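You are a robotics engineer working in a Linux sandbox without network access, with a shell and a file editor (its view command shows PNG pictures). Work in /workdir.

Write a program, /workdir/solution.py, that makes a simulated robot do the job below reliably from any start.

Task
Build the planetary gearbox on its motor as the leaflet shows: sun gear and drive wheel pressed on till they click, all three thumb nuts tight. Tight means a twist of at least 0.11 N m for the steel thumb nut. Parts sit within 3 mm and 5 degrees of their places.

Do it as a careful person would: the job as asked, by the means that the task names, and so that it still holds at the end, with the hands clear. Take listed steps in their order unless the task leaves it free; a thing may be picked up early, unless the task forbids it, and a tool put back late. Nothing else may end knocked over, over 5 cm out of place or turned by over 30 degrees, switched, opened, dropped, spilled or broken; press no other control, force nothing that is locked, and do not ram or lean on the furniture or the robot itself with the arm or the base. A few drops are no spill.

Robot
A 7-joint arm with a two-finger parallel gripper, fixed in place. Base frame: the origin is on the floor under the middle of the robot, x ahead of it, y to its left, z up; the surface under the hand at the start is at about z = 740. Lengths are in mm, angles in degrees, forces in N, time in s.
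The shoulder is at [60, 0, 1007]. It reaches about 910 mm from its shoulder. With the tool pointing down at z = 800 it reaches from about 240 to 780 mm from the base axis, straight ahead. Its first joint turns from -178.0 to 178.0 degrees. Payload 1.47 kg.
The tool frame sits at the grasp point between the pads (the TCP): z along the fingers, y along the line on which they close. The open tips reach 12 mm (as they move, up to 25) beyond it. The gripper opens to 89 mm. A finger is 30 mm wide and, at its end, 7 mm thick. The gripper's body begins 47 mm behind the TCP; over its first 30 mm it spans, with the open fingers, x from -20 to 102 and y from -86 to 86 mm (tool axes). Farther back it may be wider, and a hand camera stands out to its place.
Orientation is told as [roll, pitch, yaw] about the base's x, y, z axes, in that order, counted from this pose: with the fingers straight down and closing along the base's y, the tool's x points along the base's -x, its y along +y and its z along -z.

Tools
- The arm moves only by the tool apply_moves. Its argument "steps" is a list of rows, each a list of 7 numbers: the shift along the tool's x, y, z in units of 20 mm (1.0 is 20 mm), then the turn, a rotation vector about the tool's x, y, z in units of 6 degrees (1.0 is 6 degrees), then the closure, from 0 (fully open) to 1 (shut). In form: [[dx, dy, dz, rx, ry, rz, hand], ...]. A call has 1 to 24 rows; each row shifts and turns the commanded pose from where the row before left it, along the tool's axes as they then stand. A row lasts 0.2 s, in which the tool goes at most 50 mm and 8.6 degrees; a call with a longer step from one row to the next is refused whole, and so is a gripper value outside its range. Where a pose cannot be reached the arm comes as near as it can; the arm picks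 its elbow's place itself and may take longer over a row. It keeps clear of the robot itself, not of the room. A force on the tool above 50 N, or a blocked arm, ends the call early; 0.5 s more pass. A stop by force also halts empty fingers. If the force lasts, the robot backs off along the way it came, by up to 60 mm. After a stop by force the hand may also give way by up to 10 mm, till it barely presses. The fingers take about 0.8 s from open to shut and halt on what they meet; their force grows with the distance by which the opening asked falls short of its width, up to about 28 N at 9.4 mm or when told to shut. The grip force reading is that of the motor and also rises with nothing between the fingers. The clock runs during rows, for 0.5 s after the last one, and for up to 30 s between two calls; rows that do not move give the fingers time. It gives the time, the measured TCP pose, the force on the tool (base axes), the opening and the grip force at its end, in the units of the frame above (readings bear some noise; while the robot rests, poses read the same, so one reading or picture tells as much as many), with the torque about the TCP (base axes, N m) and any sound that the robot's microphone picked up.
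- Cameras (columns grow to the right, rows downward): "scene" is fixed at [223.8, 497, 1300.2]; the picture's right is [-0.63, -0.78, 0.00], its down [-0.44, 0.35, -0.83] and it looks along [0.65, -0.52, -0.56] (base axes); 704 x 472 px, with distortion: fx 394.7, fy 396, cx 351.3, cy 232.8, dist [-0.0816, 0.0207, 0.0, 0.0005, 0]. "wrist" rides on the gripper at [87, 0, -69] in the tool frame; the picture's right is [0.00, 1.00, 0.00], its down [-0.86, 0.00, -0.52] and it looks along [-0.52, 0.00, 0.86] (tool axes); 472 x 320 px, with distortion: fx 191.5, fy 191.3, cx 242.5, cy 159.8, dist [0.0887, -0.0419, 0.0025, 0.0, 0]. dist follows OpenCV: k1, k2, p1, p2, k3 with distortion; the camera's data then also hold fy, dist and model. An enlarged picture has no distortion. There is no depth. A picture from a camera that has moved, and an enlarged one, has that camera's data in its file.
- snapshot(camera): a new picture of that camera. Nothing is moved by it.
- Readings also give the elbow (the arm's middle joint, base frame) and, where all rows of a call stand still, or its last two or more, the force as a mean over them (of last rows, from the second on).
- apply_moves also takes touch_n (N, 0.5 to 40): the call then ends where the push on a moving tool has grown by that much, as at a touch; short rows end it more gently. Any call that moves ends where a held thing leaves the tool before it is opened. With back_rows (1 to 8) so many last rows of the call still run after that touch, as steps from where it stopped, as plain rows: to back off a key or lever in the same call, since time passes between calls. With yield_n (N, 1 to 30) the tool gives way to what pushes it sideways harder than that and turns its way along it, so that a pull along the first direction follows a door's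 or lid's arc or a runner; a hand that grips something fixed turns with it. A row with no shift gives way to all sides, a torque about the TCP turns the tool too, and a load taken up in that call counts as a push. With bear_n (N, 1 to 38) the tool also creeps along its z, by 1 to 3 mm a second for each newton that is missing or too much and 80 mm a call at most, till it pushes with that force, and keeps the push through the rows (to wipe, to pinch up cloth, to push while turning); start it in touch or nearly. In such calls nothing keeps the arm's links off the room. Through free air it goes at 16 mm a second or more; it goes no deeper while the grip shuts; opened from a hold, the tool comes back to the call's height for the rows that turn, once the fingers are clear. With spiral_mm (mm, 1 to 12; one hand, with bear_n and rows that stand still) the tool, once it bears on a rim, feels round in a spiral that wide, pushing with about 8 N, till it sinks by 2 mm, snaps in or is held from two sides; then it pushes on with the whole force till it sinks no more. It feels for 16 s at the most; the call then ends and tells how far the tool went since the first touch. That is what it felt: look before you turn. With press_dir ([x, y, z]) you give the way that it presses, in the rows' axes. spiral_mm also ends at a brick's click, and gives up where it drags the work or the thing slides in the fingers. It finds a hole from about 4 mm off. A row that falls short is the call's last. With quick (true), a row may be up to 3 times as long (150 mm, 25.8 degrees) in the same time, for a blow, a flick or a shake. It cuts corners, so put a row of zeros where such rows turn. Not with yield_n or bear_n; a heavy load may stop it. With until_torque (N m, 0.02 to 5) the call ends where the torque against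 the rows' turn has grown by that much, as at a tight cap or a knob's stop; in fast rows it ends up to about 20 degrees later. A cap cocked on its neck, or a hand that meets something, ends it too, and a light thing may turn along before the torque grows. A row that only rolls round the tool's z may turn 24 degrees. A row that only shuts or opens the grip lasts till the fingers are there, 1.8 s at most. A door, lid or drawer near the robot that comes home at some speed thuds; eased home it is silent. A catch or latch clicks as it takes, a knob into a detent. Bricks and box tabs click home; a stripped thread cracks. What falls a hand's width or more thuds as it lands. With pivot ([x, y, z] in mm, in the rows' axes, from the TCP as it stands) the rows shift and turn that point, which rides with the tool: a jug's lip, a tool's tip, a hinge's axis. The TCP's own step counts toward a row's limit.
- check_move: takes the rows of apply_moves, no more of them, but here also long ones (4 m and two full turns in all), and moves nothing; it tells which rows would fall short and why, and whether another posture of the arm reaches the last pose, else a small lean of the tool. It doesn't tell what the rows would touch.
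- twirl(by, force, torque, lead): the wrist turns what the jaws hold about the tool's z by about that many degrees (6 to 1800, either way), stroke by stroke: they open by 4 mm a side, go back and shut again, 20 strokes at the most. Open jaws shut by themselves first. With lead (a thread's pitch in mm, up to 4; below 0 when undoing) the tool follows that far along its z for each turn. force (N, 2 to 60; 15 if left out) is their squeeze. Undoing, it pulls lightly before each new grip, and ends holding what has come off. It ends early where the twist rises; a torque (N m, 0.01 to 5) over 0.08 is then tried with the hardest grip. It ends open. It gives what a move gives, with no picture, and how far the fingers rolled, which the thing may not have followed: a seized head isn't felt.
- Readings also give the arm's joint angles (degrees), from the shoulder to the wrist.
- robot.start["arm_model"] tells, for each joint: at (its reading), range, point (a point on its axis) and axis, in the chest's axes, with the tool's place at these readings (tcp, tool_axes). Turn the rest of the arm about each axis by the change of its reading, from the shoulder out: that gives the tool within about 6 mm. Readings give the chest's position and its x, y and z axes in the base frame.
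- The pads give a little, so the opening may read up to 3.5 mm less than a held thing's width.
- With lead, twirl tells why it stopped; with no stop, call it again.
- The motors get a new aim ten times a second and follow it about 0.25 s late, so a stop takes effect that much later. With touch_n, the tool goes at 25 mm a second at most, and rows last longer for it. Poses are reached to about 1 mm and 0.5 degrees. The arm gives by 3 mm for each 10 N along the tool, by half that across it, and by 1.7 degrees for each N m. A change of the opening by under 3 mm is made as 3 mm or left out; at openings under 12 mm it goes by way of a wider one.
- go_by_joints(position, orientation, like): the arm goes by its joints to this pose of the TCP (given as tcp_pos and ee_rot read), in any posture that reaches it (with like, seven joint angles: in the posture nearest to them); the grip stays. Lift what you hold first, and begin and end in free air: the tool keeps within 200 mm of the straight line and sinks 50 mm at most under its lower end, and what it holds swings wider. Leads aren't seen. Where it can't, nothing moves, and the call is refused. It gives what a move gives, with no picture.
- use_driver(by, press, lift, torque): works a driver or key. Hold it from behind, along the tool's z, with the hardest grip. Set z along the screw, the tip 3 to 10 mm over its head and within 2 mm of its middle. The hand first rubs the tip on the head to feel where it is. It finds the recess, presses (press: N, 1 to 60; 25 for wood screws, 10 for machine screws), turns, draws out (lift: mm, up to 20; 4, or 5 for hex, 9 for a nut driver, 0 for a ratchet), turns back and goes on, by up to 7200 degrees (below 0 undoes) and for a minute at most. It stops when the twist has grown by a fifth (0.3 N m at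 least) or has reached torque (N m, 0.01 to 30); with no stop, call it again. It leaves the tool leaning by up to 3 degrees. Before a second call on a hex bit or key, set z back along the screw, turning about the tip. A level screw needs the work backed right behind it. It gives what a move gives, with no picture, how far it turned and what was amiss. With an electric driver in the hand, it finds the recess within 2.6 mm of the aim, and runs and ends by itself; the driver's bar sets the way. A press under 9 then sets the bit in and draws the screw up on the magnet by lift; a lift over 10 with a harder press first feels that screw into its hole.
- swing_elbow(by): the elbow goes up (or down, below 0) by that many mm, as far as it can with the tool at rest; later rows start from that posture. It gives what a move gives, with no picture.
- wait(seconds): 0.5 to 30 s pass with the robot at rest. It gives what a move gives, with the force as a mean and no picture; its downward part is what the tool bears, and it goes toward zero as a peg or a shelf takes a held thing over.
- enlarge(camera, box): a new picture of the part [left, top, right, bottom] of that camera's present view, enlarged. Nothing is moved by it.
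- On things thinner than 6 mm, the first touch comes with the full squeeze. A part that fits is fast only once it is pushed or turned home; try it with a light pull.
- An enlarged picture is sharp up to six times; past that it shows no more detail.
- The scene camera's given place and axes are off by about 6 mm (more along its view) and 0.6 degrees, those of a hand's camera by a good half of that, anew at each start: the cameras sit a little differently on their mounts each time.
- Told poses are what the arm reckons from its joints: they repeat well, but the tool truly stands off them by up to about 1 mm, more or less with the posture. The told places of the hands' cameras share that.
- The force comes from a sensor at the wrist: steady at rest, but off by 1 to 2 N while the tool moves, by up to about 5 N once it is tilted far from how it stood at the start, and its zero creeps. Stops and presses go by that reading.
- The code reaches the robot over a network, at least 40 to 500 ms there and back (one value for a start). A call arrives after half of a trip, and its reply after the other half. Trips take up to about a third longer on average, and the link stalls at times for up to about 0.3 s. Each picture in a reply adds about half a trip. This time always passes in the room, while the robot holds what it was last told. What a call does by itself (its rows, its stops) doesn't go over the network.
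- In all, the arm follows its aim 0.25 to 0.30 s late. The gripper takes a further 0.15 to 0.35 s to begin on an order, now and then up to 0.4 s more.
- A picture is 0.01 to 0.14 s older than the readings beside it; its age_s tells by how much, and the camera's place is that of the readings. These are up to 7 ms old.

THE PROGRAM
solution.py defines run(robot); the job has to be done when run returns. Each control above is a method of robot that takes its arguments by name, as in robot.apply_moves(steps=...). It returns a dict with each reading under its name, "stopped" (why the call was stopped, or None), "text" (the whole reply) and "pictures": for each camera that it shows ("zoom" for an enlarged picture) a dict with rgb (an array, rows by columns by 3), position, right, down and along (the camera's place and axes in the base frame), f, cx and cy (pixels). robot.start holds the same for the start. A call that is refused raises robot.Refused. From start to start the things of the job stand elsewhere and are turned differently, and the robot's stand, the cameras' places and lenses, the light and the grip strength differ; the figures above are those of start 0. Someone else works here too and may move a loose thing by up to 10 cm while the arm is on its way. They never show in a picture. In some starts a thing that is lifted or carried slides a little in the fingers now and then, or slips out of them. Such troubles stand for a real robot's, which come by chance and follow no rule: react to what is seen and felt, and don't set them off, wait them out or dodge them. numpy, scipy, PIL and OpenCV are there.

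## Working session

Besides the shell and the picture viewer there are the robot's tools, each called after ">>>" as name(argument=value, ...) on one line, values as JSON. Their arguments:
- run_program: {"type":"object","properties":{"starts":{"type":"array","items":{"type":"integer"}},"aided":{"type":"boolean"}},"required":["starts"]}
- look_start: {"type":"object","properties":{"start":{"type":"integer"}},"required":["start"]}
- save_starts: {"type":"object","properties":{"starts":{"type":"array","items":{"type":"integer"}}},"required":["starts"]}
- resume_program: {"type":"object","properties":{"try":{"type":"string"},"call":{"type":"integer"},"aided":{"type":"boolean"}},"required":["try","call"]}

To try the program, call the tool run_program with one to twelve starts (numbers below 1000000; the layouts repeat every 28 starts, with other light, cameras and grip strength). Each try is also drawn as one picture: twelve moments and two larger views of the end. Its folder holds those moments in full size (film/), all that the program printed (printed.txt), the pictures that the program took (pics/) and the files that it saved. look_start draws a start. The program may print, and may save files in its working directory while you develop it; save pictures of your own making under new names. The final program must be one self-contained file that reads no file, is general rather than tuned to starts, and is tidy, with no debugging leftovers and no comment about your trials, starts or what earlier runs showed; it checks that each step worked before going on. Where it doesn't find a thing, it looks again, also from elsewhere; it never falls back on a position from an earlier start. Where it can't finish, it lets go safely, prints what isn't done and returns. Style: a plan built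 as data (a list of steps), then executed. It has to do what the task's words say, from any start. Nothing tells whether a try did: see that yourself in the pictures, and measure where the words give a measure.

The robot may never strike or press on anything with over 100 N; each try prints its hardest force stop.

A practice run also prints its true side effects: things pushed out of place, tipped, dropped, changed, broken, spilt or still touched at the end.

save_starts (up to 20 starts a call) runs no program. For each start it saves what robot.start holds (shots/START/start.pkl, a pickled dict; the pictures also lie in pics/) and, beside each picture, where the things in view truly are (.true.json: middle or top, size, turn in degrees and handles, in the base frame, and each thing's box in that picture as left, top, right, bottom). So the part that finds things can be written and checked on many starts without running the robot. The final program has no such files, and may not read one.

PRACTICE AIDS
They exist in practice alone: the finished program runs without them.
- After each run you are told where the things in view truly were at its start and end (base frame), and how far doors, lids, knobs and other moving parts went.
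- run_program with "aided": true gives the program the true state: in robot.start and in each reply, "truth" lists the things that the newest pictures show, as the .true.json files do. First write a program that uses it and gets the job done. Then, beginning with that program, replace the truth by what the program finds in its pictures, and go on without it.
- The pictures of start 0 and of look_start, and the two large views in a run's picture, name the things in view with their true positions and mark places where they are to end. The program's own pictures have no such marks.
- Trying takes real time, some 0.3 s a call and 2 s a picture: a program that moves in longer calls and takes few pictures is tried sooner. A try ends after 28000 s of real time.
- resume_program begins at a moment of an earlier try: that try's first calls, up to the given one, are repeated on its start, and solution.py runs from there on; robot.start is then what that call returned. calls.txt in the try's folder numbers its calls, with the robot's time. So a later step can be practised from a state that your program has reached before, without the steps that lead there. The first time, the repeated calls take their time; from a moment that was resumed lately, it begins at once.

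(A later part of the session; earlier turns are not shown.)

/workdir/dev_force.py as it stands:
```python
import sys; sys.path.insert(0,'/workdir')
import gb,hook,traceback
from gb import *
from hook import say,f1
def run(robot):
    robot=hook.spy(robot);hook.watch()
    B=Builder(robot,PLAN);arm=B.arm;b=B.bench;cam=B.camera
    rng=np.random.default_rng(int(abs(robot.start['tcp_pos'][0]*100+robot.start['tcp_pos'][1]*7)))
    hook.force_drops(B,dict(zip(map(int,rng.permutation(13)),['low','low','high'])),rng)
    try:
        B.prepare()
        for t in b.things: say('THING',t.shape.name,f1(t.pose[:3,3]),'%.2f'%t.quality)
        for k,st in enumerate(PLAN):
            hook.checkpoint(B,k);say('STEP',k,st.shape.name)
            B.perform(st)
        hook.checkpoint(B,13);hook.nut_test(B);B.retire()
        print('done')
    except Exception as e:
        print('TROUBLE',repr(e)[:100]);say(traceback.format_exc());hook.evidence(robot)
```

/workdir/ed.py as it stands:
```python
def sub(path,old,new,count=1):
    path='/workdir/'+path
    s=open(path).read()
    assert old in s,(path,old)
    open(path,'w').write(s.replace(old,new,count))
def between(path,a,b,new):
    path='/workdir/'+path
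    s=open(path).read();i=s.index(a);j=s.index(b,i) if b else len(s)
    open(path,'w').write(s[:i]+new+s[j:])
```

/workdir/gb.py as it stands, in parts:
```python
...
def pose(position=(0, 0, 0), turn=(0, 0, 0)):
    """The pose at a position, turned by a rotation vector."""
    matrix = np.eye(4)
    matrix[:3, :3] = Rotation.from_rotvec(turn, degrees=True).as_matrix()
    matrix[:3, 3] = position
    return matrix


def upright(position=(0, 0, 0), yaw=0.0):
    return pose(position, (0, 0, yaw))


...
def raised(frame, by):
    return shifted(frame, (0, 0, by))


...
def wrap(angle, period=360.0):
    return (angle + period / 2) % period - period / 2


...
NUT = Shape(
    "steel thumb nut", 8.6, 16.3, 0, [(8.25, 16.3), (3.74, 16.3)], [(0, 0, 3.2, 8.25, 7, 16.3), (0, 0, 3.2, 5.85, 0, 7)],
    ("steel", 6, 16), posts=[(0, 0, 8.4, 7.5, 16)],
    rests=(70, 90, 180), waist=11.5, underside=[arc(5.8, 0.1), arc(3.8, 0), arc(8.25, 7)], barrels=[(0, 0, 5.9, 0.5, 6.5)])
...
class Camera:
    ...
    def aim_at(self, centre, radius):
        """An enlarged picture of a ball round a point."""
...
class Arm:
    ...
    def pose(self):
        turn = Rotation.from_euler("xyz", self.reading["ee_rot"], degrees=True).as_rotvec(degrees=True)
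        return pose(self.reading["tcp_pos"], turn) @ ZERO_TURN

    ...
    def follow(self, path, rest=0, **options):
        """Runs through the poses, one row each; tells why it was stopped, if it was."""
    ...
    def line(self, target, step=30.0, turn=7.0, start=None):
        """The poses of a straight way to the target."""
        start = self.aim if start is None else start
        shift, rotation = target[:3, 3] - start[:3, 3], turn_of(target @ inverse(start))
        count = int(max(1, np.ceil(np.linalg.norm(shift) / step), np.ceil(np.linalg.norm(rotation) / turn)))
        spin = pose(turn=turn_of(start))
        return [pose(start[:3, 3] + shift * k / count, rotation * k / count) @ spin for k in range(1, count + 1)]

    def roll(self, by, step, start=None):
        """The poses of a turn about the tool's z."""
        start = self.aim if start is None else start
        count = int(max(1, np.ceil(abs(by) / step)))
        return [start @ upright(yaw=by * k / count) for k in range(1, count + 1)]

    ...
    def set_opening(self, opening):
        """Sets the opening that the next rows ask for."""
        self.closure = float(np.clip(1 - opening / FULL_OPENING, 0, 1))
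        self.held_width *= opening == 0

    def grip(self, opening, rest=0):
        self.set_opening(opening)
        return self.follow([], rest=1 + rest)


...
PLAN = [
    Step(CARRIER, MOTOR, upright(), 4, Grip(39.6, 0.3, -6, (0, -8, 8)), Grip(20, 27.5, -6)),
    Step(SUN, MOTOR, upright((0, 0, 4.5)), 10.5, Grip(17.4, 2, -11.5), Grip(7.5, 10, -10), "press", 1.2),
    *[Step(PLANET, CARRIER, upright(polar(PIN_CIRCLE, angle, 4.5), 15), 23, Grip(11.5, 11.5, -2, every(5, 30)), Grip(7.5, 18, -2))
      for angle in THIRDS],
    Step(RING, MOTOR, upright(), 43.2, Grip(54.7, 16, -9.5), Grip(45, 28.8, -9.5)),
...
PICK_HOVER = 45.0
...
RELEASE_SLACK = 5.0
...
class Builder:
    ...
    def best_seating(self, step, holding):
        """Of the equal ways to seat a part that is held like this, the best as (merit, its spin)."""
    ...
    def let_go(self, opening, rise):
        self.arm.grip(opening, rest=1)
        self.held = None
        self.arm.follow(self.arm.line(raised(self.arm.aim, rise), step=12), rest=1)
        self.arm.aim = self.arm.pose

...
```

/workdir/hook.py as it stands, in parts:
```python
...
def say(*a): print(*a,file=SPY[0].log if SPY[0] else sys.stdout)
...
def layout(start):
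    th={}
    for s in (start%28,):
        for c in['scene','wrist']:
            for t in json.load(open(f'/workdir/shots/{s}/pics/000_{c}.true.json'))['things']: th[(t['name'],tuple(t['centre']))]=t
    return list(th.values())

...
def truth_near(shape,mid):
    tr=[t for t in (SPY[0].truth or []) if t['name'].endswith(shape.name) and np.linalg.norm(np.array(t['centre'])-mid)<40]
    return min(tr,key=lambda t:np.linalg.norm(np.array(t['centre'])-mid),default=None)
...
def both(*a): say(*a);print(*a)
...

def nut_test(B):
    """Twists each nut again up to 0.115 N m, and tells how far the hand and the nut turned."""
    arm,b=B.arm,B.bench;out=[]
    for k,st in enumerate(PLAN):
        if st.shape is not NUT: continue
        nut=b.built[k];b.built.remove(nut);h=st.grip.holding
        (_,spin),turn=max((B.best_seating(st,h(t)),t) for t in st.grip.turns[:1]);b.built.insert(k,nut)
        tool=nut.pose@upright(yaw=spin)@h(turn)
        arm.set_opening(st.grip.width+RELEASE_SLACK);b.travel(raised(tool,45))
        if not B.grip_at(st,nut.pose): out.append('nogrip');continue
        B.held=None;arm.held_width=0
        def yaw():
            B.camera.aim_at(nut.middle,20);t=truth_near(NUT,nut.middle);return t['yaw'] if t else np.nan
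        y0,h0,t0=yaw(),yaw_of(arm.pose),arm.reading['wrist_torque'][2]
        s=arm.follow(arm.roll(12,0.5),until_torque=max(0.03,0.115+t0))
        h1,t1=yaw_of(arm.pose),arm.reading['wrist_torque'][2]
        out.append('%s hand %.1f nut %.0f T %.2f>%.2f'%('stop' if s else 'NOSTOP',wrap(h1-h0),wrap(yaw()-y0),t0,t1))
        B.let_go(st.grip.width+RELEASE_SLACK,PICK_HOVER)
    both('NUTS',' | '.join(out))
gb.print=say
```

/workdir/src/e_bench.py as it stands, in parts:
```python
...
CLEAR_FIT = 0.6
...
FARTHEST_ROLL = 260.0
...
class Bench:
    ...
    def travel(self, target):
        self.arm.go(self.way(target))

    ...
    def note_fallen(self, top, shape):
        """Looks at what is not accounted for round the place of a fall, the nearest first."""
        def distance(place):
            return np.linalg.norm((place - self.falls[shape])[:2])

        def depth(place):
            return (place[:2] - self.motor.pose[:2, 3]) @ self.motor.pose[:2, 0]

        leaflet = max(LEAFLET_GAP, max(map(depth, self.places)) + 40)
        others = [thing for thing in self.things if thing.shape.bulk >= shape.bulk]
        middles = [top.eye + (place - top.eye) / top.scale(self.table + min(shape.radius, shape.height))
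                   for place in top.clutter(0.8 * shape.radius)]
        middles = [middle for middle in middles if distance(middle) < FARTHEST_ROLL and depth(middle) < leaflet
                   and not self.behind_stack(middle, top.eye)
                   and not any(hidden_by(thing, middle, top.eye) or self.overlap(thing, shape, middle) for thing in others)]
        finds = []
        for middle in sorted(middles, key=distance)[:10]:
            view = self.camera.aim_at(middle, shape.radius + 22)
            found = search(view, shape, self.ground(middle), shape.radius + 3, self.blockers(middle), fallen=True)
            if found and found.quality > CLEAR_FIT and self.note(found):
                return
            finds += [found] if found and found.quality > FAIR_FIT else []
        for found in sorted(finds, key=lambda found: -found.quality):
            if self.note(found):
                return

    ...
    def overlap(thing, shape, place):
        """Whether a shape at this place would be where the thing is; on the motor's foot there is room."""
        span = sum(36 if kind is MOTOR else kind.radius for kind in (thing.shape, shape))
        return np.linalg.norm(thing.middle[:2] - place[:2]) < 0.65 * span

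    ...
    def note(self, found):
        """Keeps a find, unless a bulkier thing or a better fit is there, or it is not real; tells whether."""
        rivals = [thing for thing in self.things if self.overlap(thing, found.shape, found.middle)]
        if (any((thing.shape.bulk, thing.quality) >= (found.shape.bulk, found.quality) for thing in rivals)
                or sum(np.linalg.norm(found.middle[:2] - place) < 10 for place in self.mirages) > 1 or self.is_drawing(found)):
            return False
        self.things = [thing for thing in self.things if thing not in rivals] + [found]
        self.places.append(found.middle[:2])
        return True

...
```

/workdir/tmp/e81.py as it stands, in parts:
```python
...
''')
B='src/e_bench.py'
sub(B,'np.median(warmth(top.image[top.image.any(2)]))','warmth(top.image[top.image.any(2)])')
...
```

```bash
cd /workdir && cat > tmp/e85.py <<'EOF'
import sys; sys.path.insert(0,'/workdir')
from ed import *
E='src/e_bench.py'
sub(E,'''        rivals = [thing for thing in self.things if self.overlap(thing, found.shape, found.middle)]
''','''        may_cover = found.shape.radius / 1.7 if found.shape in self.falls and found.quality > CLEAR_FIT else 0.0
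        rivals = [thing for thing in self.things if thing.shape.radius > may_cover and self.overlap(thing, found.shape, found.middle)]
''')
sub(E,'''        """Keeps a find, unless a bulkier thing or a better fit is there, or it is not real; tells whether."""
''','''        """Keeps a find, unless a bulkier thing or a better fit is there, or it is not real; tells whether.

        A part that fell may lie on a much smaller one.
        """
''')
sub(E,'''distance(middle) < FARTHEST_ROLL and depth(middle) < leaflet
''','''distance(middle) < FARTHEST_ROLL and depth(middle) < leaflet + 60
''')
sub(E,'''        for middle in sorted(middles, key=distance)[:10]:
''','''        for middle in sorted(middles, key=lambda middle: (depth(middle) > leaflet, distance(middle)))[:12]:
''')
sub(E,'''        """Looks at what is not accounted for round the place of a fall, the nearest first."""
''','''        """Looks at what is not accounted for round the place of a fall: the nearest first, and near the leaflet last."""
''')
between('hook.py','def nut_test(B):','gb.print=say','''def nut_test(B):
    """Twists each nut again step by step, and tells (torque, how far the nut turned)."""
    arm,b=B.arm,B.bench;out=[]
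    for k,st in enumerate(PLAN):
        if st.shape is not NUT: continue
        nut=b.built[k];b.built.remove(nut);h=st.grip.holding
        (_,spin),turn=max((B.best_seating(st,h(t)),t) for t in st.grip.turns[:1]);b.built.insert(k,nut)
        tool=nut.pose@upright(yaw=spin)@h(turn)
        arm.set_opening(st.grip.width+RELEASE_SLACK);b.travel(raised(tool,45))
        arm.follow(arm.line(tool,step=5),rest=2)
        def yaw():
            B.camera.aim_at(nut.middle,20);t=truth_near(NUT,nut.middle);return t['yaw'] if t else np.nan
        zero,y0=arm.reading['wrist_torque'][2],yaw();arm.grip(0,rest=1);g=arm.reading['grasp_force'];seq=[]
        for i in range(14):
            arm.follow(arm.roll(1.0 if i<6 else 2.5,3),rest=1);T=arm.reading['wrist_torque'][2]-zero;d=-wrap(yaw()-y0);seq.append((T,d))
            if abs(T)>0.145 or d>4: break
        say('NUTSEQ',g,[(round(T,3),round(d,1)) for T,d in seq])
        still=max([abs(T) for T,d in seq if abs(d)<=1],default=0)
        out.append('%.3f(%.3f,%.0f)'%(still,max(abs(T) for T,d in seq),seq[-1][1]))
        B.let_go(st.grip.width+RELEASE_SLACK,PICK_HOVER)
    both('NUTS g%.0f'%g,' '.join(out))
''')
EOF
python3 tmp/e85.py && ./build.sh && cp dev_force.py solution.py && python3 -c "import gb,hook" && grep -h "until_torque" runs/029_start253/log.txt | tail -5 | cut -c1-220; for d in runs/029_* runs/027_*; do echo -n "$d $(grep -o ' g[0-9][0-9]\.[0-9]' $d/log.txt | sort | tail -1);"; done
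```

```text
#481 t1002 mv15 {'until_torque': 0.07} P[579.5 70.1 856.9] R[0.1 0.2 130.3] F[0.0 -0.6 0.0] T[0.06 0.00 -0.04] w16.8 g26.6 J3 -14 STOP row 12: the torque grew by the amount asked 
#485 t1014 mv24 {'until_torque': 0.16} P[578.8 70.6 856.9] R[-0.1 0.1 141.5] F[0.6 -0.2 -0.2] T[0.06 0.07 -0.04] w16.8 g25.7 J3 -12 STOP row 16: the torque grew by the amount asked 
#517 t1076 mv24 {'until_torque': 0.115} P[630.9 100.8 846.9] R[0.2 -0.1 -166.3] F[0.0 0.1 0.8] T[-0.02 0.02 -0.03] w16.5 g26.1 J3 -2 STOP row 5: the torque grew by the amount asked 
#527 t1091 mv24 {'until_torque': 0.125} P[578.7 131.9 856.7] R[0.0 0.1 134.6] F[0.2 0.2 0.6] T[-0.03 0.06 -0.05] w16.8 g25.5 J3 -7 STOP row 3: the torque grew by the amount asked 
#537 t1115 mv24 {'until_torque': 0.115} P[579.4 70.8 856.0] R[0.0 0.3 -146.9] F[3.1 0.4 0.6] T[-0.03 0.03 0.03] w16.8 g25.6 J3 -2  
runs/029_start253  g26.7;runs/029_start254  g28.5;runs/029_start255  g27.4;runs/029_start256  g28.5;runs/029_start257  g28.5;runs/029_start258  g28.5;runs/029_start259  g28.3;runs/029_start260  g28.7;runs/029_start261  g28.7;runs/029_start262  g28.4;runs/029_start263  g28.8;runs/029_start264  g28.6;runs/027_start229  g23.7;runs/027_start230  g27.6;runs/027_start231  g28.7;runs/027_start232  g28.7;runs/027_start233  g28.7;runs/027_start234  g28.4;runs/027_start235  g22.5;runs/027_start236  g27.8;runs/027_start237  g27.4;runs/027_start238  g28.6;runs/027_start239  g28.7;runs/027_start240  g28.7;
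```

```bash
cd /workdir && for d in runs/02[0-7]_* runs/01[5-9]_*; do [ -f $d/log.txt ] && echo "$(grep -o ' g[0-9][0-9]\.[0-9]' $d/log.txt | sort | tail -1) $d"; done | grep g | sort | head -14
```

```text
 g20.6 runs/025_start222
 g20.7 runs/020_start172
 g21.6 runs/021_start181
 g22.3 runs/019_start165
 g22.5 runs/016_start162
 g22.5 runs/027_start235
 g22.6 runs/020_start175
 g22.7 runs/018_start165
 g23.4 runs/024_start208
 g23.5 runs/024_start209
 g23.7 runs/027_start229
 g23.8 runs/024_start202
 g24.5 runs/026_start225
 g24.5 runs/026_start228
```

>>> run_program(starts=[255,262,222,172,181,235,229,253,165,175,208,225], aided=true)

```text
start 255: the program ran to its end; ended at 2202 s after 1273 calls; force stops 0; side effects: none; picture: runs/032_start255/film.png
truly, at the start (base frame, mm): planet carrier middle [647.0, 120.0, 754.0], turned -177.0 degrees; planet gear middle [626.0, 5.0, 749.0], turned -73.0 degrees; planet gear middle [874.0, 186.0, 749.0], turned -57.0 degrees; planet gear middle [693.0, -165.0, 749.0], turned -153.0 degrees; ring gear middle [507.0, -73.0, 754.0], turned -178.0 degrees; output carrier middle [757.0, 52.0, 758.0], turned 94.0 degrees; gearbox cover middle [834.0, -92.0, 747.0], turned 2.0 degrees; output bearing middle [675.0, -228.0, 743.0], turned 18.0 degrees; sun gear middle [678.0, 65.0, 745.0], turned 34.0 degrees; steel thumb nut middle [581.0, -21.0, 748.0], turned -9.0 degrees; steel thumb nut middle [815.0, 114.0, 748.0], turned -17.0 degrees; steel thumb nut middle [573.0, -93.0, 748.0], turned -120.0 degrees; filament drive wheel middle [672.0, -284.0, 749.0], turned 147.0 degrees
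truly, at the end (base frame, mm): planet carrier middle [662.0, 78.0, 759.0], turned 179.0 degrees; planet gear middle [626.0, 5.0, 749.0], turned -73.0 degrees; planet gear middle [874.0, 186.0, 749.0], turned -57.0 degrees; planet gear middle [693.0, -165.0, 749.0], turned -153.0 degrees; ring gear middle [507.0, -73.0, 754.0], turned -178.0 degrees; output carrier middle [757.0, 52.0, 758.0], turned 94.0 degrees; gearbox cover middle [834.0, -92.0, 747.0], turned 2.0 degrees; output bearing middle [675.0, -228.0, 743.0], turned 18.0 degrees; steel thumb nut middle [581.0, -21.0, 748.0], turned -9.0 degrees; steel thumb nut middle [815.0, 114.0, 748.0], turned -17.0 degrees; steel thumb nut middle [573.0, -93.0, 748.0], turned -120.0 degrees; filament drive wheel middle [672.0, -284.0, 749.0], turned 147.0 degrees
FORCE low planet carrier r 129
DROP planet carrier [('[-35 128 19]', 20)]

start 262: the program ran to its end; ended at 98 s after 115 calls; force stops 0; side effects: gb carrier is still touched; picture: runs/032_start262/film.png
truly, at the start (base frame, mm): planet carrier middle [710.0, 316.0, 754.0], turned -117.0 degrees; planet gear middle [577.0, -70.0, 749.0], turned 34.0 degrees; planet gear middle [716.0, 21.0, 749.0], turned 39.0 degrees; planet gear middle [520.0, -14.0, 749.0], turned 51.0 degrees; ring gear middle [474.0, 62.0, 754.0], turned -97.0 degrees; output carrier middle [469.0, 202.0, 758.0], turned -40.0 degrees; gearbox cover middle [404.0, -136.0, 747.0], turned -119.0 degrees; output bearing middle [691.0, -77.0, 743.0], turned -155.0 degrees; sun gear middle [473.0, -56.0, 745.0], turned 80.0 degrees; steel thumb nut middle [629.0, 315.0, 748.0], turned 51.0 degrees; steel thumb nut middle [667.0, 186.0, 748.0], turned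 -132.0 degrees; steel thumb nut middle [736.0, 210.0, 748.0], turned -74.0 degrees; filament drive wheel middle [564.0, -128.0, 749.0], turned -46.0 degrees
truly, at the end (base frame, mm): planet carrier middle [552.0, 255.0, 754.0], turned -132.0 degrees; planet gear middle [577.0, -70.0, 749.0], turned 34.0 degrees; planet gear middle [716.0, 21.0, 749.0], turned 39.0 degrees; planet gear middle [520.0, -14.0, 749.0], turned 51.0 degrees; ring gear middle [474.0, 62.0, 754.0], turned -97.0 degrees; output carrier middle [469.0, 202.0, 758.0], turned -40.0 degrees; gearbox cover middle [404.0, -136.0, 747.0], turned -119.0 degrees; output bearing middle [691.0, -77.0, 743.0], turned -155.0 degrees; sun gear middle [473.0, -56.0, 745.0], turned 80.0 degrees; steel thumb nut middle [629.0, 315.0, 748.0], turned 51.0 degrees; steel thumb nut middle [667.0, 186.0, 748.0], turned -132.0 degrees; steel thumb nut middle [736.0, 210.0, 748.0], turned -74.0 degrees; filament drive wheel middle [564.0, -128.0, 749.0], turned -46.0 degrees; leaflet middle [908.0, 112.0, 873.0], turned -89.0 degrees
FORCE high planet carrier r 39

start 222: the program ran to its end; ended at 1072 s after 634 calls; force stops 0; side effects: none; picture: runs/032_start222/film.png
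truly, at the start (base frame, mm): planet carrier middle [682.0, -46.0, 754.0], turned -152.0 degrees; planet gear middle [358.0, 55.0, 749.0], turned -140.0 degrees; planet gear middle [734.0, 56.0, 749.0], turned 101.0 degrees; planet gear middle [639.0, 233.0, 749.0], turned -147.0 degrees; ring gear middle [440.0, -166.0, 754.0], turned 12.0 degrees; output carrier middle [510.0, 17.0, 758.0], turned 121.0 degrees; gearbox cover middle [579.0, -245.0, 747.0], turned -144.0 degrees; output bearing middle [744.0, -91.0, 743.0], turned -14.0 degrees; sun gear middle [568.0, 110.0, 745.0], turned 9.0 degrees; steel thumb nut middle [599.0, 169.0, 748.0], turned 104.0 degrees; steel thumb nut middle [667.0, -203.0, 748.0], turned -171.0 degrees; steel thumb nut middle [411.0, 168.0, 748.0], turned -20.0 degrees; filament drive wheel middle [534.0, 71.0, 749.0], turned 88.0 degrees
truly, at the end (base frame, mm): ring gear middle [593.0, 6.0, 802.0], turned 30.0 degrees; gearbox cover middle [605.0, 0.0, 824.0], turned -90.0 degrees; output bearing middle [597.0, 0.0, 829.0], turned 42.0 degrees; steel thumb nut middle [579.0, 31.0, 830.0], turned 69.0 degrees; steel thumb nut middle [633.0, 0.0, 830.0], turned -176.0 degrees; steel thumb nut middle [579.0, -31.0, 830.0], turned -90.0 degrees; filament drive wheel middle [597.0, 0.0, 842.0], turned 88.0 degrees; leaflet middle [896.0, 100.0, 873.0], turned -95.0 degrees
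FORCE low planet carrier r 97
DROP planet carrier [('[84 -46 14]', 0)]
MISSED gearbox cover
FORCE low gearbox cover r 111
DROP gearbox cover [('[23 -114 7]', 0)]
FORCE high steel thumb nut r 38
DROP steel thumb nut [('[17 99 9]', 90)]
ATSEAT steel thumb nut None
TURNED steel thumb nut -84
NUTS g20 0.080(0.080,2) 0.130(0.130,2) 0.070(0.070,1)

start 172: the program ran to its end; ended at 1762 s after 526 calls; force stops 0; side effects: none; picture: runs/032_start172/film.png
truly, at the start (base frame, mm): planet carrier middle [730.0, 188.0, 754.0], turned -143.0 degrees; planet gear middle [481.0, 88.0, 749.0], turned 124.0 degrees; planet gear middle [702.0, 122.0, 749.0], turned 37.0 degrees; planet gear middle [594.0, 9.0, 749.0], turned -8.0 degrees; ring gear middle [371.0, 51.0, 754.0], turned 102.0 degrees; output carrier middle [520.0, -26.0, 758.0], turned 33.0 degrees; gearbox cover middle [710.0, 32.0, 747.0], turned -31.0 degrees; output bearing middle [623.0, -164.0, 743.0], turned -158.0 degrees; sun gear middle [491.0, 157.0, 745.0], turned 114.0 degrees; steel thumb nut middle [572.0, 276.0, 748.0], turned -128.0 degrees; steel thumb nut middle [470.0, 29.0, 748.0], turned -19.0 degrees; steel thumb nut middle [351.0, 273.0, 748.0], turned 57.0 degrees; filament drive wheel middle [492.0, -112.0, 749.0], turned 109.0 degrees
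truly, at the end (base frame, mm): planet gear middle [261.0, 150.0, 749.0], turned -18.0 degrees; ring gear middle [371.0, 51.0, 754.0], turned 102.0 degrees; output carrier middle [520.0, -26.0, 758.0], turned 33.0 degrees; gearbox cover middle [710.0, 32.0, 747.0], turned -31.0 degrees; output bearing middle [623.0, -164.0, 743.0], turned -158.0 degrees; steel thumb nut middle [470.0, 29.0, 748.0], turned -19.0 degrees; steel thumb nut middle [351.0, 273.0, 748.0], turned 57.0 degrees; filament drive wheel middle [492.0, -112.0, 749.0], turned 109.0 degrees; leaflet middle [897.0, 73.0, 873.0], turned -91.0 degrees; jog knob middle [712.0, -295.0, 748.0], turned 90.0 degrees; shaft coupler middle [642.0, -285.0, 752.0], turned 90.0 degrees; stop sleeve middle [712.0, -355.0, 770.0], turned -90.0 degrees; brass bushing middle [640.0, -340.0, 752.0], turned -90.0 degrees; motor strap middle [557.0, -305.0, 744.0], turned -95.0 degrees
FORCE high planet gear r 55
DROP planet gear [('[-336 0 9]', 0)]
ATSEAT planet gear None
MISSED planet gear
NOGRASP planet gear [33 -12 -34] 90

start 181: the program ran to its end; ended at 1430 s after 644 calls; force stops 0; side effects: none; picture: runs/032_start181/film.png
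truly, at the start (base frame, mm): planet carrier middle [710.0, 188.0, 754.0], turned -152.0 degrees; planet gear middle [634.0, 325.0, 749.0], turned -127.0 degrees; planet gear middle [509.0, 141.0, 749.0], turned 81.0 degrees; planet gear middle [560.0, 145.0, 749.0], turned 142.0 degrees; ring gear middle [549.0, -58.0, 754.0], turned -144.0 degrees; output carrier middle [511.0, -191.0, 758.0], turned -147.0 degrees; gearbox cover middle [735.0, -84.0, 747.0], turned 169.0 degrees; output bearing middle [603.0, -212.0, 743.0], turned 6.0 degrees; sun gear middle [802.0, 188.0, 745.0], turned -110.0 degrees; steel thumb nut middle [597.0, 52.0, 748.0], turned 60.0 degrees; steel thumb nut middle [570.0, 192.0, 748.0], turned 71.0 degrees; steel thumb nut middle [736.0, 32.0, 748.0], turned -153.0 degrees; filament drive wheel middle [662.0, -21.0, 749.0], turned 108.0 degrees
truly, at the end (base frame, mm): ring gear middle [655.0, 100.0, 802.0], turned -90.0 degrees; gearbox cover middle [655.0, 101.0, 824.0], turned -90.0 degrees; output bearing middle [647.0, 101.0, 829.0], turned 33.0 degrees; steel thumb nut middle [629.0, 69.0, 830.0], turned -172.0 degrees; steel thumb nut middle [682.0, 100.0, 830.0], turned 52.0 degrees; steel thumb nut middle [629.0, 131.0, 830.0], turned 157.0 degrees; filament drive wheel middle [647.0, 100.0, 842.0], turned 122.0 degrees; leaflet middle [947.0, 86.0, 873.0], turned -94.0 degrees
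FORCE low planet gear r 98
DROP planet gear [('[-87 46 9]', 0)]
FORCE high planet gear r 36
DROP planet gear [('[-188 61 8]', 110)]
ATSEAT planet gear None
TURNED planet gear -72
DROP planet gear [('[-101 21 9]', 0)]
ATSEAT planet gear None
FORCE low gearbox cover r 198
DROP gearbox cover [('[86 -184 7]', 0)]
NUTS g21 0.110(0.110,3) 0.080(0.080,3) 0.110(0.110,2)

start 235: the program ran to its end; ended at 683 s after 373 calls; force stops 0; side effects: none; picture: runs/032_start235/film.png
truly, at the start (base frame, mm): planet carrier middle [712.0, -155.0, 754.0], turned 78.0 degrees; planet gear middle [726.0, -58.0, 749.0], turned 58.0 degrees; planet gear middle [813.0, 15.0, 749.0], turned 18.0 degrees; planet gear middle [543.0, 197.0, 749.0], turned 49.0 degrees; ring gear middle [798.0, 216.0, 754.0], turned -150.0 degrees; output carrier middle [691.0, 206.0, 758.0], turned 105.0 degrees; gearbox cover middle [626.0, -216.0, 747.0], turned -176.0 degrees; output bearing middle [781.0, -157.0, 743.0], turned 80.0 degrees; sun gear middle [635.0, 213.0, 745.0], turned -9.0 degrees; steel thumb nut middle [717.0, 129.0, 748.0], turned -59.0 degrees; steel thumb nut middle [674.0, -75.0, 748.0], turned 137.0 degrees; steel thumb nut middle [859.0, 329.0, 748.0], turned -95.0 degrees; filament drive wheel middle [570.0, 9.0, 749.0], turned 160.0 degrees
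truly, at the end (base frame, mm): ring gear middle [694.0, 44.0, 802.0], turned 150.0 degrees; output carrier middle [697.0, 50.0, 828.0], turned 149.0 degrees; gearbox cover middle [705.0, 50.0, 824.0], turned -90.0 degrees; output bearing middle [697.0, 50.0, 829.0], turned 90.0 degrees; steel thumb nut middle [717.0, 129.0, 748.0], turned -59.0 degrees; steel thumb nut middle [733.0, 50.0, 830.0], turned 120.0 degrees; steel thumb nut middle [859.0, 329.0, 748.0], turned -95.0 degrees; filament drive wheel middle [570.0, 9.0, 749.0], turned 160.0 degrees; leaflet middle [993.0, 52.0, 873.0], turned -96.0 degrees
FORCE low planet gear r 213
DROP planet gear [('[-156 146 9]', 0)]
DROP planet gear [('[31 -96 9]', 0)]
ATSEAT planet gear None

start 229: the program ran to its end; ended at 1098 s after 629 calls; force stops 0; side effects: none; picture: runs/032_start229/film.png
truly, at the start (base frame, mm): planet carrier middle [670.0, 291.0, 754.0], turned 72.0 degrees; planet gear middle [578.0, 227.0, 749.0], turned -42.0 degrees; planet gear middle [631.0, 201.0, 749.0], turned 129.0 degrees; planet gear middle [661.0, 149.0, 749.0], turned 108.0 degrees; ring gear middle [426.0, 65.0, 754.0], turned 104.0 degrees; output carrier middle [731.0, -50.0, 758.0], turned -113.0 degrees; gearbox cover middle [532.0, -250.0, 747.0], turned 24.0 degrees; output bearing middle [517.0, -11.0, 743.0], turned -120.0 degrees; sun gear middle [507.0, 141.0, 745.0], turned -112.0 degrees; steel thumb nut middle [686.0, -139.0, 748.0], turned -146.0 degrees; steel thumb nut middle [454.0, 346.0, 748.0], turned -95.0 degrees; steel thumb nut middle [681.0, 59.0, 748.0], turned 125.0 degrees; filament drive wheel middle [639.0, -70.0, 749.0], turned -128.0 degrees; motor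 strap middle [557.0, -405.0, 744.0], turned -95.0 degrees; lift motor middle [542.0, -485.0, 770.0], turned -84.0 degrees
truly, at the end (base frame, mm): ring gear middle [594.0, 44.0, 802.0], turned 150.0 degrees; gearbox cover middle [594.0, 44.0, 824.0], turned 150.0 degrees; output bearing middle [597.0, 50.0, 829.0], turned -102.0 degrees; steel thumb nut middle [633.0, 50.0, 830.0], turned -121.0 degrees; steel thumb nut middle [579.0, 19.0, 830.0], turned 101.0 degrees; steel thumb nut middle [579.0, 81.0, 830.0], turned 91.0 degrees; filament drive wheel middle [597.0, 50.0, 842.0], turned -128.0 degrees; leaflet middle [886.0, 65.0, 873.0], turned -87.0 degrees
FORCE low output carrier r 167
DROP output carrier [('[135 -99 18]', 0)]
FORCE high gearbox cover r 49
DROP gearbox cover [('[-19 -103 7]', 0)]
ATSEAT gearbox cover None
NOGRASP steel thumb nut [33 -3 -35] 0
FORCE low steel thumb nut r 241
DROP steel thumb nut [('[-60 168 8]', 70)]
TURNED steel thumb nut 70
NUTS g23 0.080(0.130,3) 0.080(0.080,1) 0.090(0.090,3)

start 253: the program ran to its end; ended at 1289 s after 627 calls; force stops 0; side effects: none; picture: runs/032_start253/film.png
truly, at the start (base frame, mm): planet carrier middle [384.0, 313.0, 754.0], turned 56.0 degrees; planet gear middle [724.0, 22.0, 749.0], turned 135.0 degrees; planet gear middle [641.0, 315.0, 749.0], turned -103.0 degrees; planet gear middle [696.0, 194.0, 749.0], turned -134.0 degrees; ring gear middle [524.0, 254.0, 754.0], turned -83.0 degrees; output carrier middle [442.0, -94.0, 758.0], turned -98.0 degrees; gearbox cover middle [635.0, -77.0, 747.0], turned 30.0 degrees; output bearing middle [418.0, 26.0, 743.0], turned 31.0 degrees; sun gear middle [507.0, 184.0, 745.0], turned 174.0 degrees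; steel thumb nut middle [580.0, 8.0, 748.0], turned -132.0 degrees; steel thumb nut middle [570.0, 352.0, 748.0], turned 156.0 degrees; steel thumb nut middle [671.0, 112.0, 748.0], turned -79.0 degrees; filament drive wheel middle [684.0, -233.0, 749.0], turned -108.0 degrees
truly, at the end (base frame, mm): ring gear middle [604.0, 101.0, 802.0], turned -90.0 degrees; gearbox cover middle [593.0, 107.0, 824.0], turned 30.0 degrees; output bearing middle [597.0, 100.0, 829.0], turned 50.0 degrees; steel thumb nut middle [632.0, 100.0, 830.0], turned -89.0 degrees; steel thumb nut middle [579.0, 69.0, 830.0], turned -16.0 degrees; steel thumb nut middle [579.0, 131.0, 830.0], turned -99.0 degrees; filament drive wheel middle [597.0, 100.0, 842.0], turned -48.0 degrees; leaflet middle [865.0, 54.0, 873.0], turned -89.0 degrees
FORCE low planet gear r 149
DROP planet gear [('[126 -78 9]', 0)]
FORCE low planet gear r 119
DROP planet gear [('[34 139 9]', 90)]
ATSEAT planet gear None
TURNED planet gear 73
FORCE high steel thumb nut r 52
DROP steel thumb nut [('[-14 139 8]', 180)]
ATSEAT steel thumb nut None
TURNED steel thumb nut -72
TURNED steel thumb nut -84
NUTS g27 0.110(0.110,4) 0.080(0.090,3) 0.110(0.110,2)

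start 165: the program ran to its end; ended at 1411 s after 777 calls; force stops 0; side effects: none; picture: runs/032_start165/film.png
truly, at the start (base frame, mm): planet carrier middle [690.0, 247.0, 754.0], turned -146.0 degrees; planet gear middle [759.0, 98.0, 749.0], turned 60.0 degrees; planet gear middle [607.0, 275.0, 749.0], turned 162.0 degrees; planet gear middle [515.0, 85.0, 749.0], turned 135.0 degrees; ring gear middle [504.0, -120.0, 754.0], turned 133.0 degrees; output carrier middle [713.0, -82.0, 758.0], turned 74.0 degrees; gearbox cover middle [673.0, -185.0, 747.0], turned 158.0 degrees; output bearing middle [582.0, -249.0, 743.0], turned 83.0 degrees; sun gear middle [659.0, -48.0, 745.0], turned 128.0 degrees; steel thumb nut middle [720.0, 121.0, 748.0], turned 173.0 degrees; steel thumb nut middle [556.0, 292.0, 748.0], turned 23.0 degrees; steel thumb nut middle [603.0, 18.0, 748.0], turned -115.0 degrees; filament drive wheel middle [468.0, -23.0, 749.0], turned 85.0 degrees
truly, at the end (base frame, mm): ring gear middle [593.0, 94.0, 802.0], turned 150.0 degrees; gearbox cover middle [594.0, 94.0, 824.0], turned 150.0 degrees; output bearing middle [597.0, 100.0, 829.0], turned 128.0 degrees; steel thumb nut middle [579.0, 131.0, 830.0], turned 50.0 degrees; steel thumb nut middle [579.0, 69.0, 830.0], turned -64.0 degrees; steel thumb nut middle [632.0, 100.0, 830.0], turned -75.0 degrees; filament drive wheel middle [597.0, 100.0, 842.0], turned 100.0 degrees; leaflet middle [909.0, 118.0, 873.0], turned -92.0 degrees
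FORCE low planet carrier r 175
DROP planet carrier [('[94 146 14]', 0)]
FORCE high steel thumb nut r 55
DROP steel thumb nut [('[-20 85 8]', 180)]
ATSEAT steel thumb nut None
TURNED steel thumb nut -72
MISSED steel thumb nut
TURNED steel thumb nut -84
FORCE low steel thumb nut r 139
DROP steel thumb nut [('[-93 148 8]', 180)]
TURNED steel thumb nut -72
TURNED steel thumb nut -70
NUTS g22 0.080(0.080,1) 0.090(0.090,2) 0.100(0.100,2)

start 175: the program ran to its end; ended at 1539 s after 785 calls; force stops 0; side effects: none; picture: runs/032_start175/film.png
truly, at the start (base frame, mm): planet carrier middle [613.0, 202.0, 754.0], turned 27.0 degrees; planet gear middle [815.0, 33.0, 749.0], turned -67.0 degrees; planet gear middle [537.0, 43.0, 749.0], turned -72.0 degrees; planet gear middle [636.0, 265.0, 749.0], turned -177.0 degrees; ring gear middle [616.0, -299.0, 754.0], turned 130.0 degrees; output carrier middle [728.0, 128.0, 758.0], turned -106.0 degrees; gearbox cover middle [784.0, -86.0, 747.0], turned -67.0 degrees; output bearing middle [671.0, -49.0, 743.0], turned 143.0 degrees; sun gear middle [742.0, 336.0, 745.0], turned -115.0 degrees; steel thumb nut middle [699.0, 357.0, 748.0], turned -138.0 degrees; steel thumb nut middle [481.0, 156.0, 748.0], turned -37.0 degrees; steel thumb nut middle [703.0, 196.0, 748.0], turned -42.0 degrees; filament drive wheel middle [611.0, -81.0, 749.0], turned 167.0 degrees
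truly, at the end (base frame, mm): ring gear middle [643.0, 44.0, 802.0], turned 150.0 degrees; gearbox cover middle [655.0, 51.0, 824.0], turned -90.0 degrees; output bearing middle [647.0, 50.0, 829.0], turned 146.0 degrees; steel thumb nut middle [629.0, 81.0, 830.0], turned -174.0 degrees; steel thumb nut middle [682.0, 50.0, 830.0], turned -72.0 degrees; steel thumb nut middle [629.0, 19.0, 830.0], turned 131.0 degrees; filament drive wheel middle [647.0, 50.0, 842.0], turned -177.0 degrees
FORCE high planet gear r 44
DROP planet gear [('[82 -105 9]', 0)]
ATSEAT planet gear None
FORCE low ring gear r 313
DROP ring gear [('[-15 -319 15]', 0)]
FORCE low steel thumb nut r 139
DROP steel thumb nut [('[61 194 8]', 180)]
DROP steel thumb nut [('[2 211 9]', 90)]
TURNED steel thumb nut -84
NUTS g22 0.090(0.100,3) 0.080(0.080,2) 0.090(0.110,2)

start 208: the program ran to its end; ended at 1158 s after 645 calls; force stops 0; side effects: none; picture: runs/032_start208/film.png
truly, at the start (base frame, mm): planet carrier middle [691.0, 254.0, 754.0], turned 101.0 degrees; planet gear middle [552.0, 7.0, 749.0], turned -96.0 degrees; planet gear middle [743.0, 302.0, 749.0], turned -23.0 degrees; planet gear middle [727.0, 146.0, 749.0], turned -96.0 degrees; ring gear middle [722.0, -124.0, 754.0], turned -94.0 degrees; output carrier middle [700.0, -275.0, 758.0], turned 29.0 degrees; gearbox cover middle [523.0, -197.0, 747.0], turned 9.0 degrees; output bearing middle [631.0, 184.0, 743.0], turned 92.0 degrees; sun gear middle [505.0, -114.0, 745.0], turned 101.0 degrees; steel thumb nut middle [587.0, 225.0, 748.0], turned -124.0 degrees; steel thumb nut middle [589.0, 135.0, 748.0], turned 98.0 degrees; steel thumb nut middle [568.0, -61.0, 748.0], turned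 -15.0 degrees; filament drive wheel middle [796.0, -63.0, 749.0], turned -84.0 degrees
truly, at the end (base frame, mm): ring gear middle [654.0, 51.0, 802.0], turned -90.0 degrees; gearbox cover middle [643.0, 56.0, 824.0], turned 30.0 degrees; output bearing middle [647.0, 50.0, 829.0], turned 80.0 degrees; steel thumb nut middle [629.0, 81.0, 830.0], turned -160.0 degrees; steel thumb nut middle [682.0, 50.0, 830.0], turned 79.0 degrees; steel thumb nut middle [629.0, 19.0, 830.0], turned -40.0 degrees; filament drive wheel middle [647.0, 50.0, 842.0], turned -83.0 degrees; leaflet middle [954.0, 59.0, 873.0], turned -86.0 degrees
FORCE high planet gear r 69
DROP planet gear [('[84 45 10]', 77)]
ATSEAT planet gear None
TURNED planet gear -34
TURNED planet gear -84
MISSED output carrier
FORCE low gearbox cover r 172
DROP gearbox cover [('[-58 -150 7]', 0)]
FORCE low output bearing r 134
DROP output bearing [('[-15 134 3]', 0)]
NUTS g23 0.130(0.130,3) 0.090(0.090,3) 0.100(0.100,2)

start 225: the program ran to its end; ended at 566 s after 565 calls; force stops 0; side effects: none; picture: runs/032_start225/film.png
truly, at the start (base frame, mm): planet carrier middle [384.0, 313.0, 754.0], turned 56.0 degrees; planet gear middle [724.0, 22.0, 749.0], turned 135.0 degrees; planet gear middle [641.0, 315.0, 749.0], turned -103.0 degrees; planet gear middle [696.0, 194.0, 749.0], turned -134.0 degrees; ring gear middle [524.0, 254.0, 754.0], turned -83.0 degrees; output carrier middle [442.0, -94.0, 758.0], turned -98.0 degrees; gearbox cover middle [635.0, -77.0, 747.0], turned 30.0 degrees; output bearing middle [418.0, 26.0, 743.0], turned 31.0 degrees; sun gear middle [507.0, 184.0, 745.0], turned 174.0 degrees; steel thumb nut middle [580.0, 8.0, 748.0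], turned -132.0 degrees; steel thumb nut middle [570.0, 352.0, 748.0], turned 156.0 degrees; steel thumb nut middle [671.0, 112.0, 748.0], turned -79.0 degrees; filament drive wheel middle [684.0, -233.0, 749.0], turned -108.0 degrees
truly, at the end (base frame, mm): planet carrier middle [597.0, 100.0, 802.0], turned 30.0 degrees; planet gear middle [589.0, 87.0, 801.0], turned -109.0 degrees; planet gear middle [590.0, 114.0, 801.0], turned 136.0 degrees; ring gear middle [598.0, 185.0, 763.0], turned -163.0 degrees; output carrier middle [442.0, -94.0, 758.0], turned -98.0 degrees; gearbox cover middle [635.0, -77.0, 747.0], turned 30.0 degrees; output bearing middle [418.0, 26.0, 743.0], turned 31.0 degrees; steel thumb nut middle [580.0, 8.0, 748.0], turned -132.0 degrees; steel thumb nut middle [570.0, 352.0, 748.0], turned 156.0 degrees; steel thumb nut middle [671.0, 112.0, 748.0], turned -79.0 degrees; filament drive wheel middle [684.0, -233.0, 749.0], turned -108.0 degrees; lift motor middle [542.0, -435.0, 770.0], turned -84.0 degrees
FORCE low planet gear r 149
DROP planet gear [('[128 -79 9]', 0)]
FORCE high ring gear r 97
DROP ring gear [('[1 85 23]', 90)]
ATSEAT ring gear None
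```

```bash
cd /workdir; for d in runs/032_*; do echo "$d: $(grep -h TROUBLE $d/printed.txt)"; done; grep -h NUTSEQ runs/032_start{222,181,253,175}/log.txt; grep -n "until_torque\|mv25\|mv24  \|SHOWS\|PUSH" runs/032_start235/log.txt | tail -14 | cut -c1-200
```

```text
runs/032_start165: 
runs/032_start172: 
runs/032_start175: 
runs/032_start181: 
runs/032_start208: 
runs/032_start222: 
runs/032_start225: 
runs/032_start229: 
runs/032_start235: 
runs/032_start253: 
runs/032_start255: 
runs/032_start262: 
NUTSEQ 20.1 [(0.03, -0.0), (0.03, -0.0), (0.04, -0.0), (0.07, 1.0), (0.06, 1.0), (0.07, 1.0), (0.01, 1.0), (0.07, 1.0), (0.07, 1.0), (0.08, 1.0), (0.07, 1.0), (0.06, 1.0), (0.08, 1.0), (0.07, 2.0)]
NUTSEQ 19.6 [(0.07, -0.0), (0.07, -0.0), (0.04, -0.0), (0.06, -0.0), (0.06, -0.0), (0.07, -0.0), (0.1, 1.0), (0.07, 1.0), (0.13, 1.0), (0.07, 1.0), (0.09, 2.0), (0.06, 2.0), (0.06, 2.0), (0.05, 2.0)]
NUTSEQ 19.9 [(0.07, -0.0), (0.06, -0.0), (0.06, -0.0), (0.05, -0.0), (0.01, -0.0), (0.03, -0.0), (0.03, -0.0), (0.02, -0.0), (0.06, -0.0), (0.07, -0.0), (0.05, -0.0), (0.07, -0.0), (0.05, -0.0), (0.06, 1.0)]
NUTSEQ 21.3 [(0.11, 1.0), (0.06, 1.0), (0.08, 1.0), (0.08, 1.0), (0.07, 2.0), (0.07, 2.0), (0.06, 2.0), (0.08, 2.0), (0.0, 2.0), (0.06, 2.0), (0.06, 2.0), (0.06, 3.0), (0.08, 3.0), (0.1, 3.0)]
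NUTSEQ 20.9 [(0.07, -0.0), (0.07, -0.0), (0.07, 1.0), (0.04, 1.0), (0.07, 1.0), (0.05, 1.0), (0.08, 1.0), (0.08, 1.0), (0.07, 2.0), (0.07, 2.0), (0.07, 2.0), (0.07, 2.0), (0.05, 2.0), (0.07, 3.0)]
NUTSEQ 21.1 [(0.05, -0.0), (0.09, -0.0), (0.05, -0.0), (0.08, 1.0), (0.1, 1.0), (0.11, 1.0), (0.07, 1.0), (0.07, 1.0), (0.07, 1.0), (0.1, 2.0), (0.08, 2.0), (0.08, 2.0), (0.1, 2.0), (0.1, 2.0)]
NUTSEQ 25.9 [(0.08, 1.0), (0.11, 1.0), (0.08, 1.0), (0.07, 2.0), (0.1, 2.0), (0.06, 2.0), (0.09, 3.0), (0.08, 3.0), (0.09, 3.0), (0.07, 3.0), (0.03, 3.0), (0.0, 3.0), (0.03, 3.0), (0.07, 4.0)]
NUTSEQ 26.2 [(0.08, 1.0), (0.07, 1.0), (0.07, 1.0), (0.09, 2.0), (0.09, 2.0), (0.06, 2.0), (0.06, 2.0), (0.06, 2.0), (0.03, 2.0), (0.05, 2.0), (0.04, 2.0), (0.07, 3.0), (0.05, 3.0), (0.07, 3.0)]
NUTSEQ 26.6 [(0.04, -0.0), (0.08, -0.0), (0.11, -0.0), (0.09, 1.0), (0.07, 1.0), (0.06, 1.0), (0.07, 2.0), (0.09, 2.0), (0.07, 2.0), (0.09, 2.0), (0.03, 2.0), (0.05, 2.0), (0.01, 2.0), (0.04, 2.0)]
NUTSEQ 22.2 [(0.05, 1.0), (0.06, 1.0), (0.08, 1.0), (0.09, 1.0), (0.06, 1.0), (0.06, 1.0), (0.04, 2.0), (0.05, 2.0), (0.06, 2.0), (0.06, 2.0), (0.07, 2.0), (0.1, 3.0), (0.07, 3.0), (0.07, 3.0)]
NUTSEQ 21.7 [(0.04, 1.0), (0.04, 1.0), (0.01, 1.0), (0.06, 1.0), (0.04, 1.0), (0.07, 1.0), (0.06, 1.0), (0.04, 1.0), (0.08, 1.0), (0.04, 1.0), (0.01, 1.0), (0.05, 1.0), (0.05, 2.0), (0.08, 2.0)]
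NUTSEQ 22.0 [(0.09, -0.0), (0.05, 1.0), (0.08, 1.0), (0.06, 1.0), (0.05, 1.0), (0.03, 1.0), (0.08, 1.0), (0.06, 1.0), (0.03, 1.0), (0.08, 1.0), (0.05, 1.0), (0.11, 2.0), (0.04, 2.0), (0.06, 2.0)]
482:#345 t627 mv15 {'until_torque': 0.07} P[732.2 50.3 858.7] R[0.1 0.0 33.7] F[4.1 3.7 -0.8] T[-0.02 -0.14 -0.01] w16.7 g21.6 J3 -25  
486:#349 t638 mv15 {'until_torque': 0.07} P[732.2 50.1 857.7] R[0.1 -0.1 34.1] F[0.8 2.9 -0.5] T[-0.06 -0.04 0.00] w16.7 g22.2 J3 -25  
490:#353 t649 mv15 {'until_torque': 0.07} P[732.9 48.8 857.4] R[0.0 -0.1 114.0] F[2.3 0.8 -0.5] T[-0.14 -0.02 -0.03] w16.7 g21.7 J3 -12 STOP row 14: the torque grew by the amount asked 
494:#357 t660 mv24 {'until_torque': 0.16} P[731.4 51.0 855.5] R[-0.2 -0.2 132.4] F[-0.1 0.6 -0.9] T[-0.08 -0.03 -0.07] w16.7 g21.6 J3 -8 STOP row 18: the torque grew by the amount asked 
495:#358 t666 mv24  P[732.1 50.3 855.8] R[-0.1 -0.3 60.4] F[3.4 0.1 -0.8] T[-0.07 -0.11 0.09] w16.7 g21.8 J3 -21  
501:SHOWS steel thumb nut True
505:#364 t673 mv24  P[749.6 76.9 924.0] R[0.1 5.1 74.1] F[-0.5 0.3 -0.9] T[-0.07 -0.08 0.01] w26.7 g0.0 J3 -18  {'out of reach, approached as far as the arm can': 'row 5 (row 5: the arm is stretched; 
508:#365 t674 mv24  P[748.5 78.0 923.9] R[0.1 5.6 74.5] F[-0.3 0.6 -0.7] T[-0.11 -0.04 0.02] w26.7 g0.1 J3 -18  {'out of reach, approached as far as the arm can': 'row 3 (row 3: the arm is stretched; 
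511:#366 t676 mv24  P[748.8 80.4 924.4] R[0.2 5.6 76.0] F[-0.3 0.4 -0.8] T[-0.08 -0.04 0.01] w26.7 g0.1 J3 -18  {'out of reach, approached as far as the arm can': 'row 3 (row 3: the arm is stretched; 
514:#367 t677 mv24  P[749.7 83.2 924.4] R[-0.2 6.3 78.1] F[-0.4 0.4 -0.7] T[-0.07 -0.05 0.00] w26.7 g0.1 J3 -17  {'out of reach, approached as far as the arm can': 'row 3 (row 3: the arm is stretched;
517:#368 t679 mv24  P[749.7 84.3 923.1] R[-0.2 6.8 79.1] F[-0.3 0.6 -0.6] T[-0.12 -0.03 0.01] w26.7 g0.0 J3 -17  {'out of reach, approached as far as the arm can': 'row 3 (row 3: the arm is stretched;
520:#369 t680 mv24  P[749.3 86.4 924.6] R[-0.3 7.2 79.6] F[-0.2 0.7 -0.5] T[-0.10 -0.02 0.01] w26.7 g0.0 J3 -16  {'out of reach, approached as far as the arm can': 'row 3 (row 3: the arm is stretched;
523:#370 t682 mv24  P[749.5 87.7 924.5] R[-0.3 7.2 80.6] F[-0.2 0.5 -0.7] T[-0.10 -0.02 0.01] w26.7 g0.1 J3 -16  {'out of reach, approached as far as the arm can': 'row 3 (row 3: the arm is stretched;
526:#371 t683 mv24  P[749.4 88.5 924.1] R[-0.3 7.7 81.6] F[-0.3 0.5 -0.8] T[-0.10 -0.03 0.01] w26.7 g0.2 J3 -16  {'out of reach, approached as far as the arm can': 'row 3 (row 3: the arm is stretched;
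```

```bash
cd /workdir && grep -v "^   " runs/032_start262/log.txt | tail -32 | cut -c1-230
```

```text
CONFIRM planet carrier True True [709.4 316.7 754.1] lean 0 to 41 true [710.0, 316.0, 754.0] 0 -117.0
#102 t74 mv11 {'touch_n': 4} P[714.5 320.5 766.0] R[0.4 12.1 -137.4] F[0.0 0.0 0.1] T[-0.01 0.01 -0.01] w50.0 g0.1 J3 6  
#103 t76 mv2  P[714.7 320.6 767.2] R[0.3 12.3 -137.4] F[-0.0 0.2 1.7] T[-0.01 0.00 -0.01] w39.7 g27.7 J3 7  
#104 t81 mv18  P[557.1 259.4 811.3] R[0.1 12.0 -151.8] F[-0.1 -0.0 0.1] T[-0.02 0.01 -0.01] w39.7 g27.5 J3 4  
#105 t85 mv20 {'touch_n': 3} P[557.1 259.0 767.4] R[0.1 12.1 -152.3] F[-0.3 -0.2 0.8] T[-0.03 -0.03 -0.01] w39.7 g28.2 J3 3 STOP row 19: touch 
#106 t86 mv2  P[557.1 259.0 767.4] R[0.1 12.1 -152.3] F[-0.1 -0.1 0.3] T[-0.03 -0.02 -0.02] w50.5 g0.1 J3 3  
#107 t88 mv5  P[557.1 259.5 812.4] R[0.1 12.1 -152.3] F[0.0 -0.1 0.1] T[0.00 0.01 -0.01] w50.5 g0.0 J3 4  
GRASP planet carrier True tilt 0 swing 0 wrist 42
#108 t92 mv17  P[552.1 263.3 809.3] R[-0.1 -0.2 -110.1] F[-0.2 -0.1 0.3] T[0.00 -0.02 -0.01] w50.5 g0.1 J3 9  
CONFIRM planet carrier True True [551.1 256.1 754.1] lean 0 to -30 true [552.0, 255.0, 754.0] 0 -132.0
#110 t95 mv11 {'touch_n': 4} P[553.4 261.4 764.0] R[0.0 0.3 -110.1] F[-0.2 -0.1 0.5] T[-0.01 -0.02 0.00] w50.5 g0.0 J3 9  
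#111 t97 mv2  P[553.5 261.5 764.6] R[0.0 0.3 -110.3] F[-0.2 -0.3 0.5] T[0.04 -0.03 -0.01] w39.2 g27.5 J3 9  
GRIP planet carrier [-5.59 -0.03 24.28] q 0.80 true [0.4 -1.4 -0.0] tilt 0
FORCE high planet carrier r 39
#113 apply_moves REFUSED the rows must be a list of 1 to 24 entries
TROUBLE Refused('the rows must be a list of 1 to 24 entries')
Traceback (most recent call last):
  File "solution.py", line 15, in run
  File "/workdir/gb.py", line 1780, in perform
  File "/workdir/hook.py", line 145, in put_in
  File "/workdir/gb.py", line 1614, in put_in
  File "/workdir/gb.py", line 1531, in carry
  File "/workdir/hook.py", line 156, in go2
  File "/workdir/gb.py", line 879, in go
  File "/workdir/gb.py", line 824, in follow
  File "/workdir/hook.py", line 22, in call
Refused: the rows must be a list of 1 to 24 entries

TRUTH scene [('planet carrier', [552.0, 255.0, 754.0], -132.0, 0), ('planet gear', [577.0, -70.0, 749.0], 34.0, 0), ('planet gear', [716.0, 21.0, 749.0], 39.0, 0), ('planet gear', [520.0, -14.0, 749.0], 51.0, 0), ('ring gear', [47
TRUTH wrist [('planet carrier', [552.0, 255.0, 754.0], -132.0, 0), ('planet gear', [577.0, -70.0, 749.0], 34.0, 0), ('planet gear', [716.0, 21.0, 749.0], 39.0, 0), ('planet gear', [520.0, -14.0, 749.0], 51.0, 0), ('ring gear', [47
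```

```bash
cd /workdir && cat runs/030_start257/printed.txt | cut -c1-700; echo; cat runs/031_start257/printed.txt | cut -c1-700; sed -n 500,507p runs/032_start235/log.txt | cut -c1-420
```

```text
   fit steel thumb nut v[363] [731.90 49.76 821.91] yaw 0.1 lean 0 q 0.85 n 73 d[0.05 0.00 0.79] 0.0
SHOWS steel thumb nut True
=== CHECKPOINT 10 after call 363
STEP 10 steel thumb nut
GRASP steel thumb nut False tilt 48 swing 0 wrist -2
#364 t673 mv24  P[749.6 76.9 924.0] R[0.1 5.1 74.1] F[-0.5 0.3 -0.9] T[-0.07 -0.08 0.01] w26.7 g0.0 J3 -18  {'out of reach, approached as far as the arm can': 'row 5 (row 5: the arm is stretched; short by 13.0 mm and 6.0 degrees)'}
With the steel thumb nut, the arm was stopped on its way (row 5 (row 5: the arm is stretched; short by 13.0 mm and 6.0 degrees)).
GRASP steel thumb nut False tilt 48 swing 0 wrist -2
```

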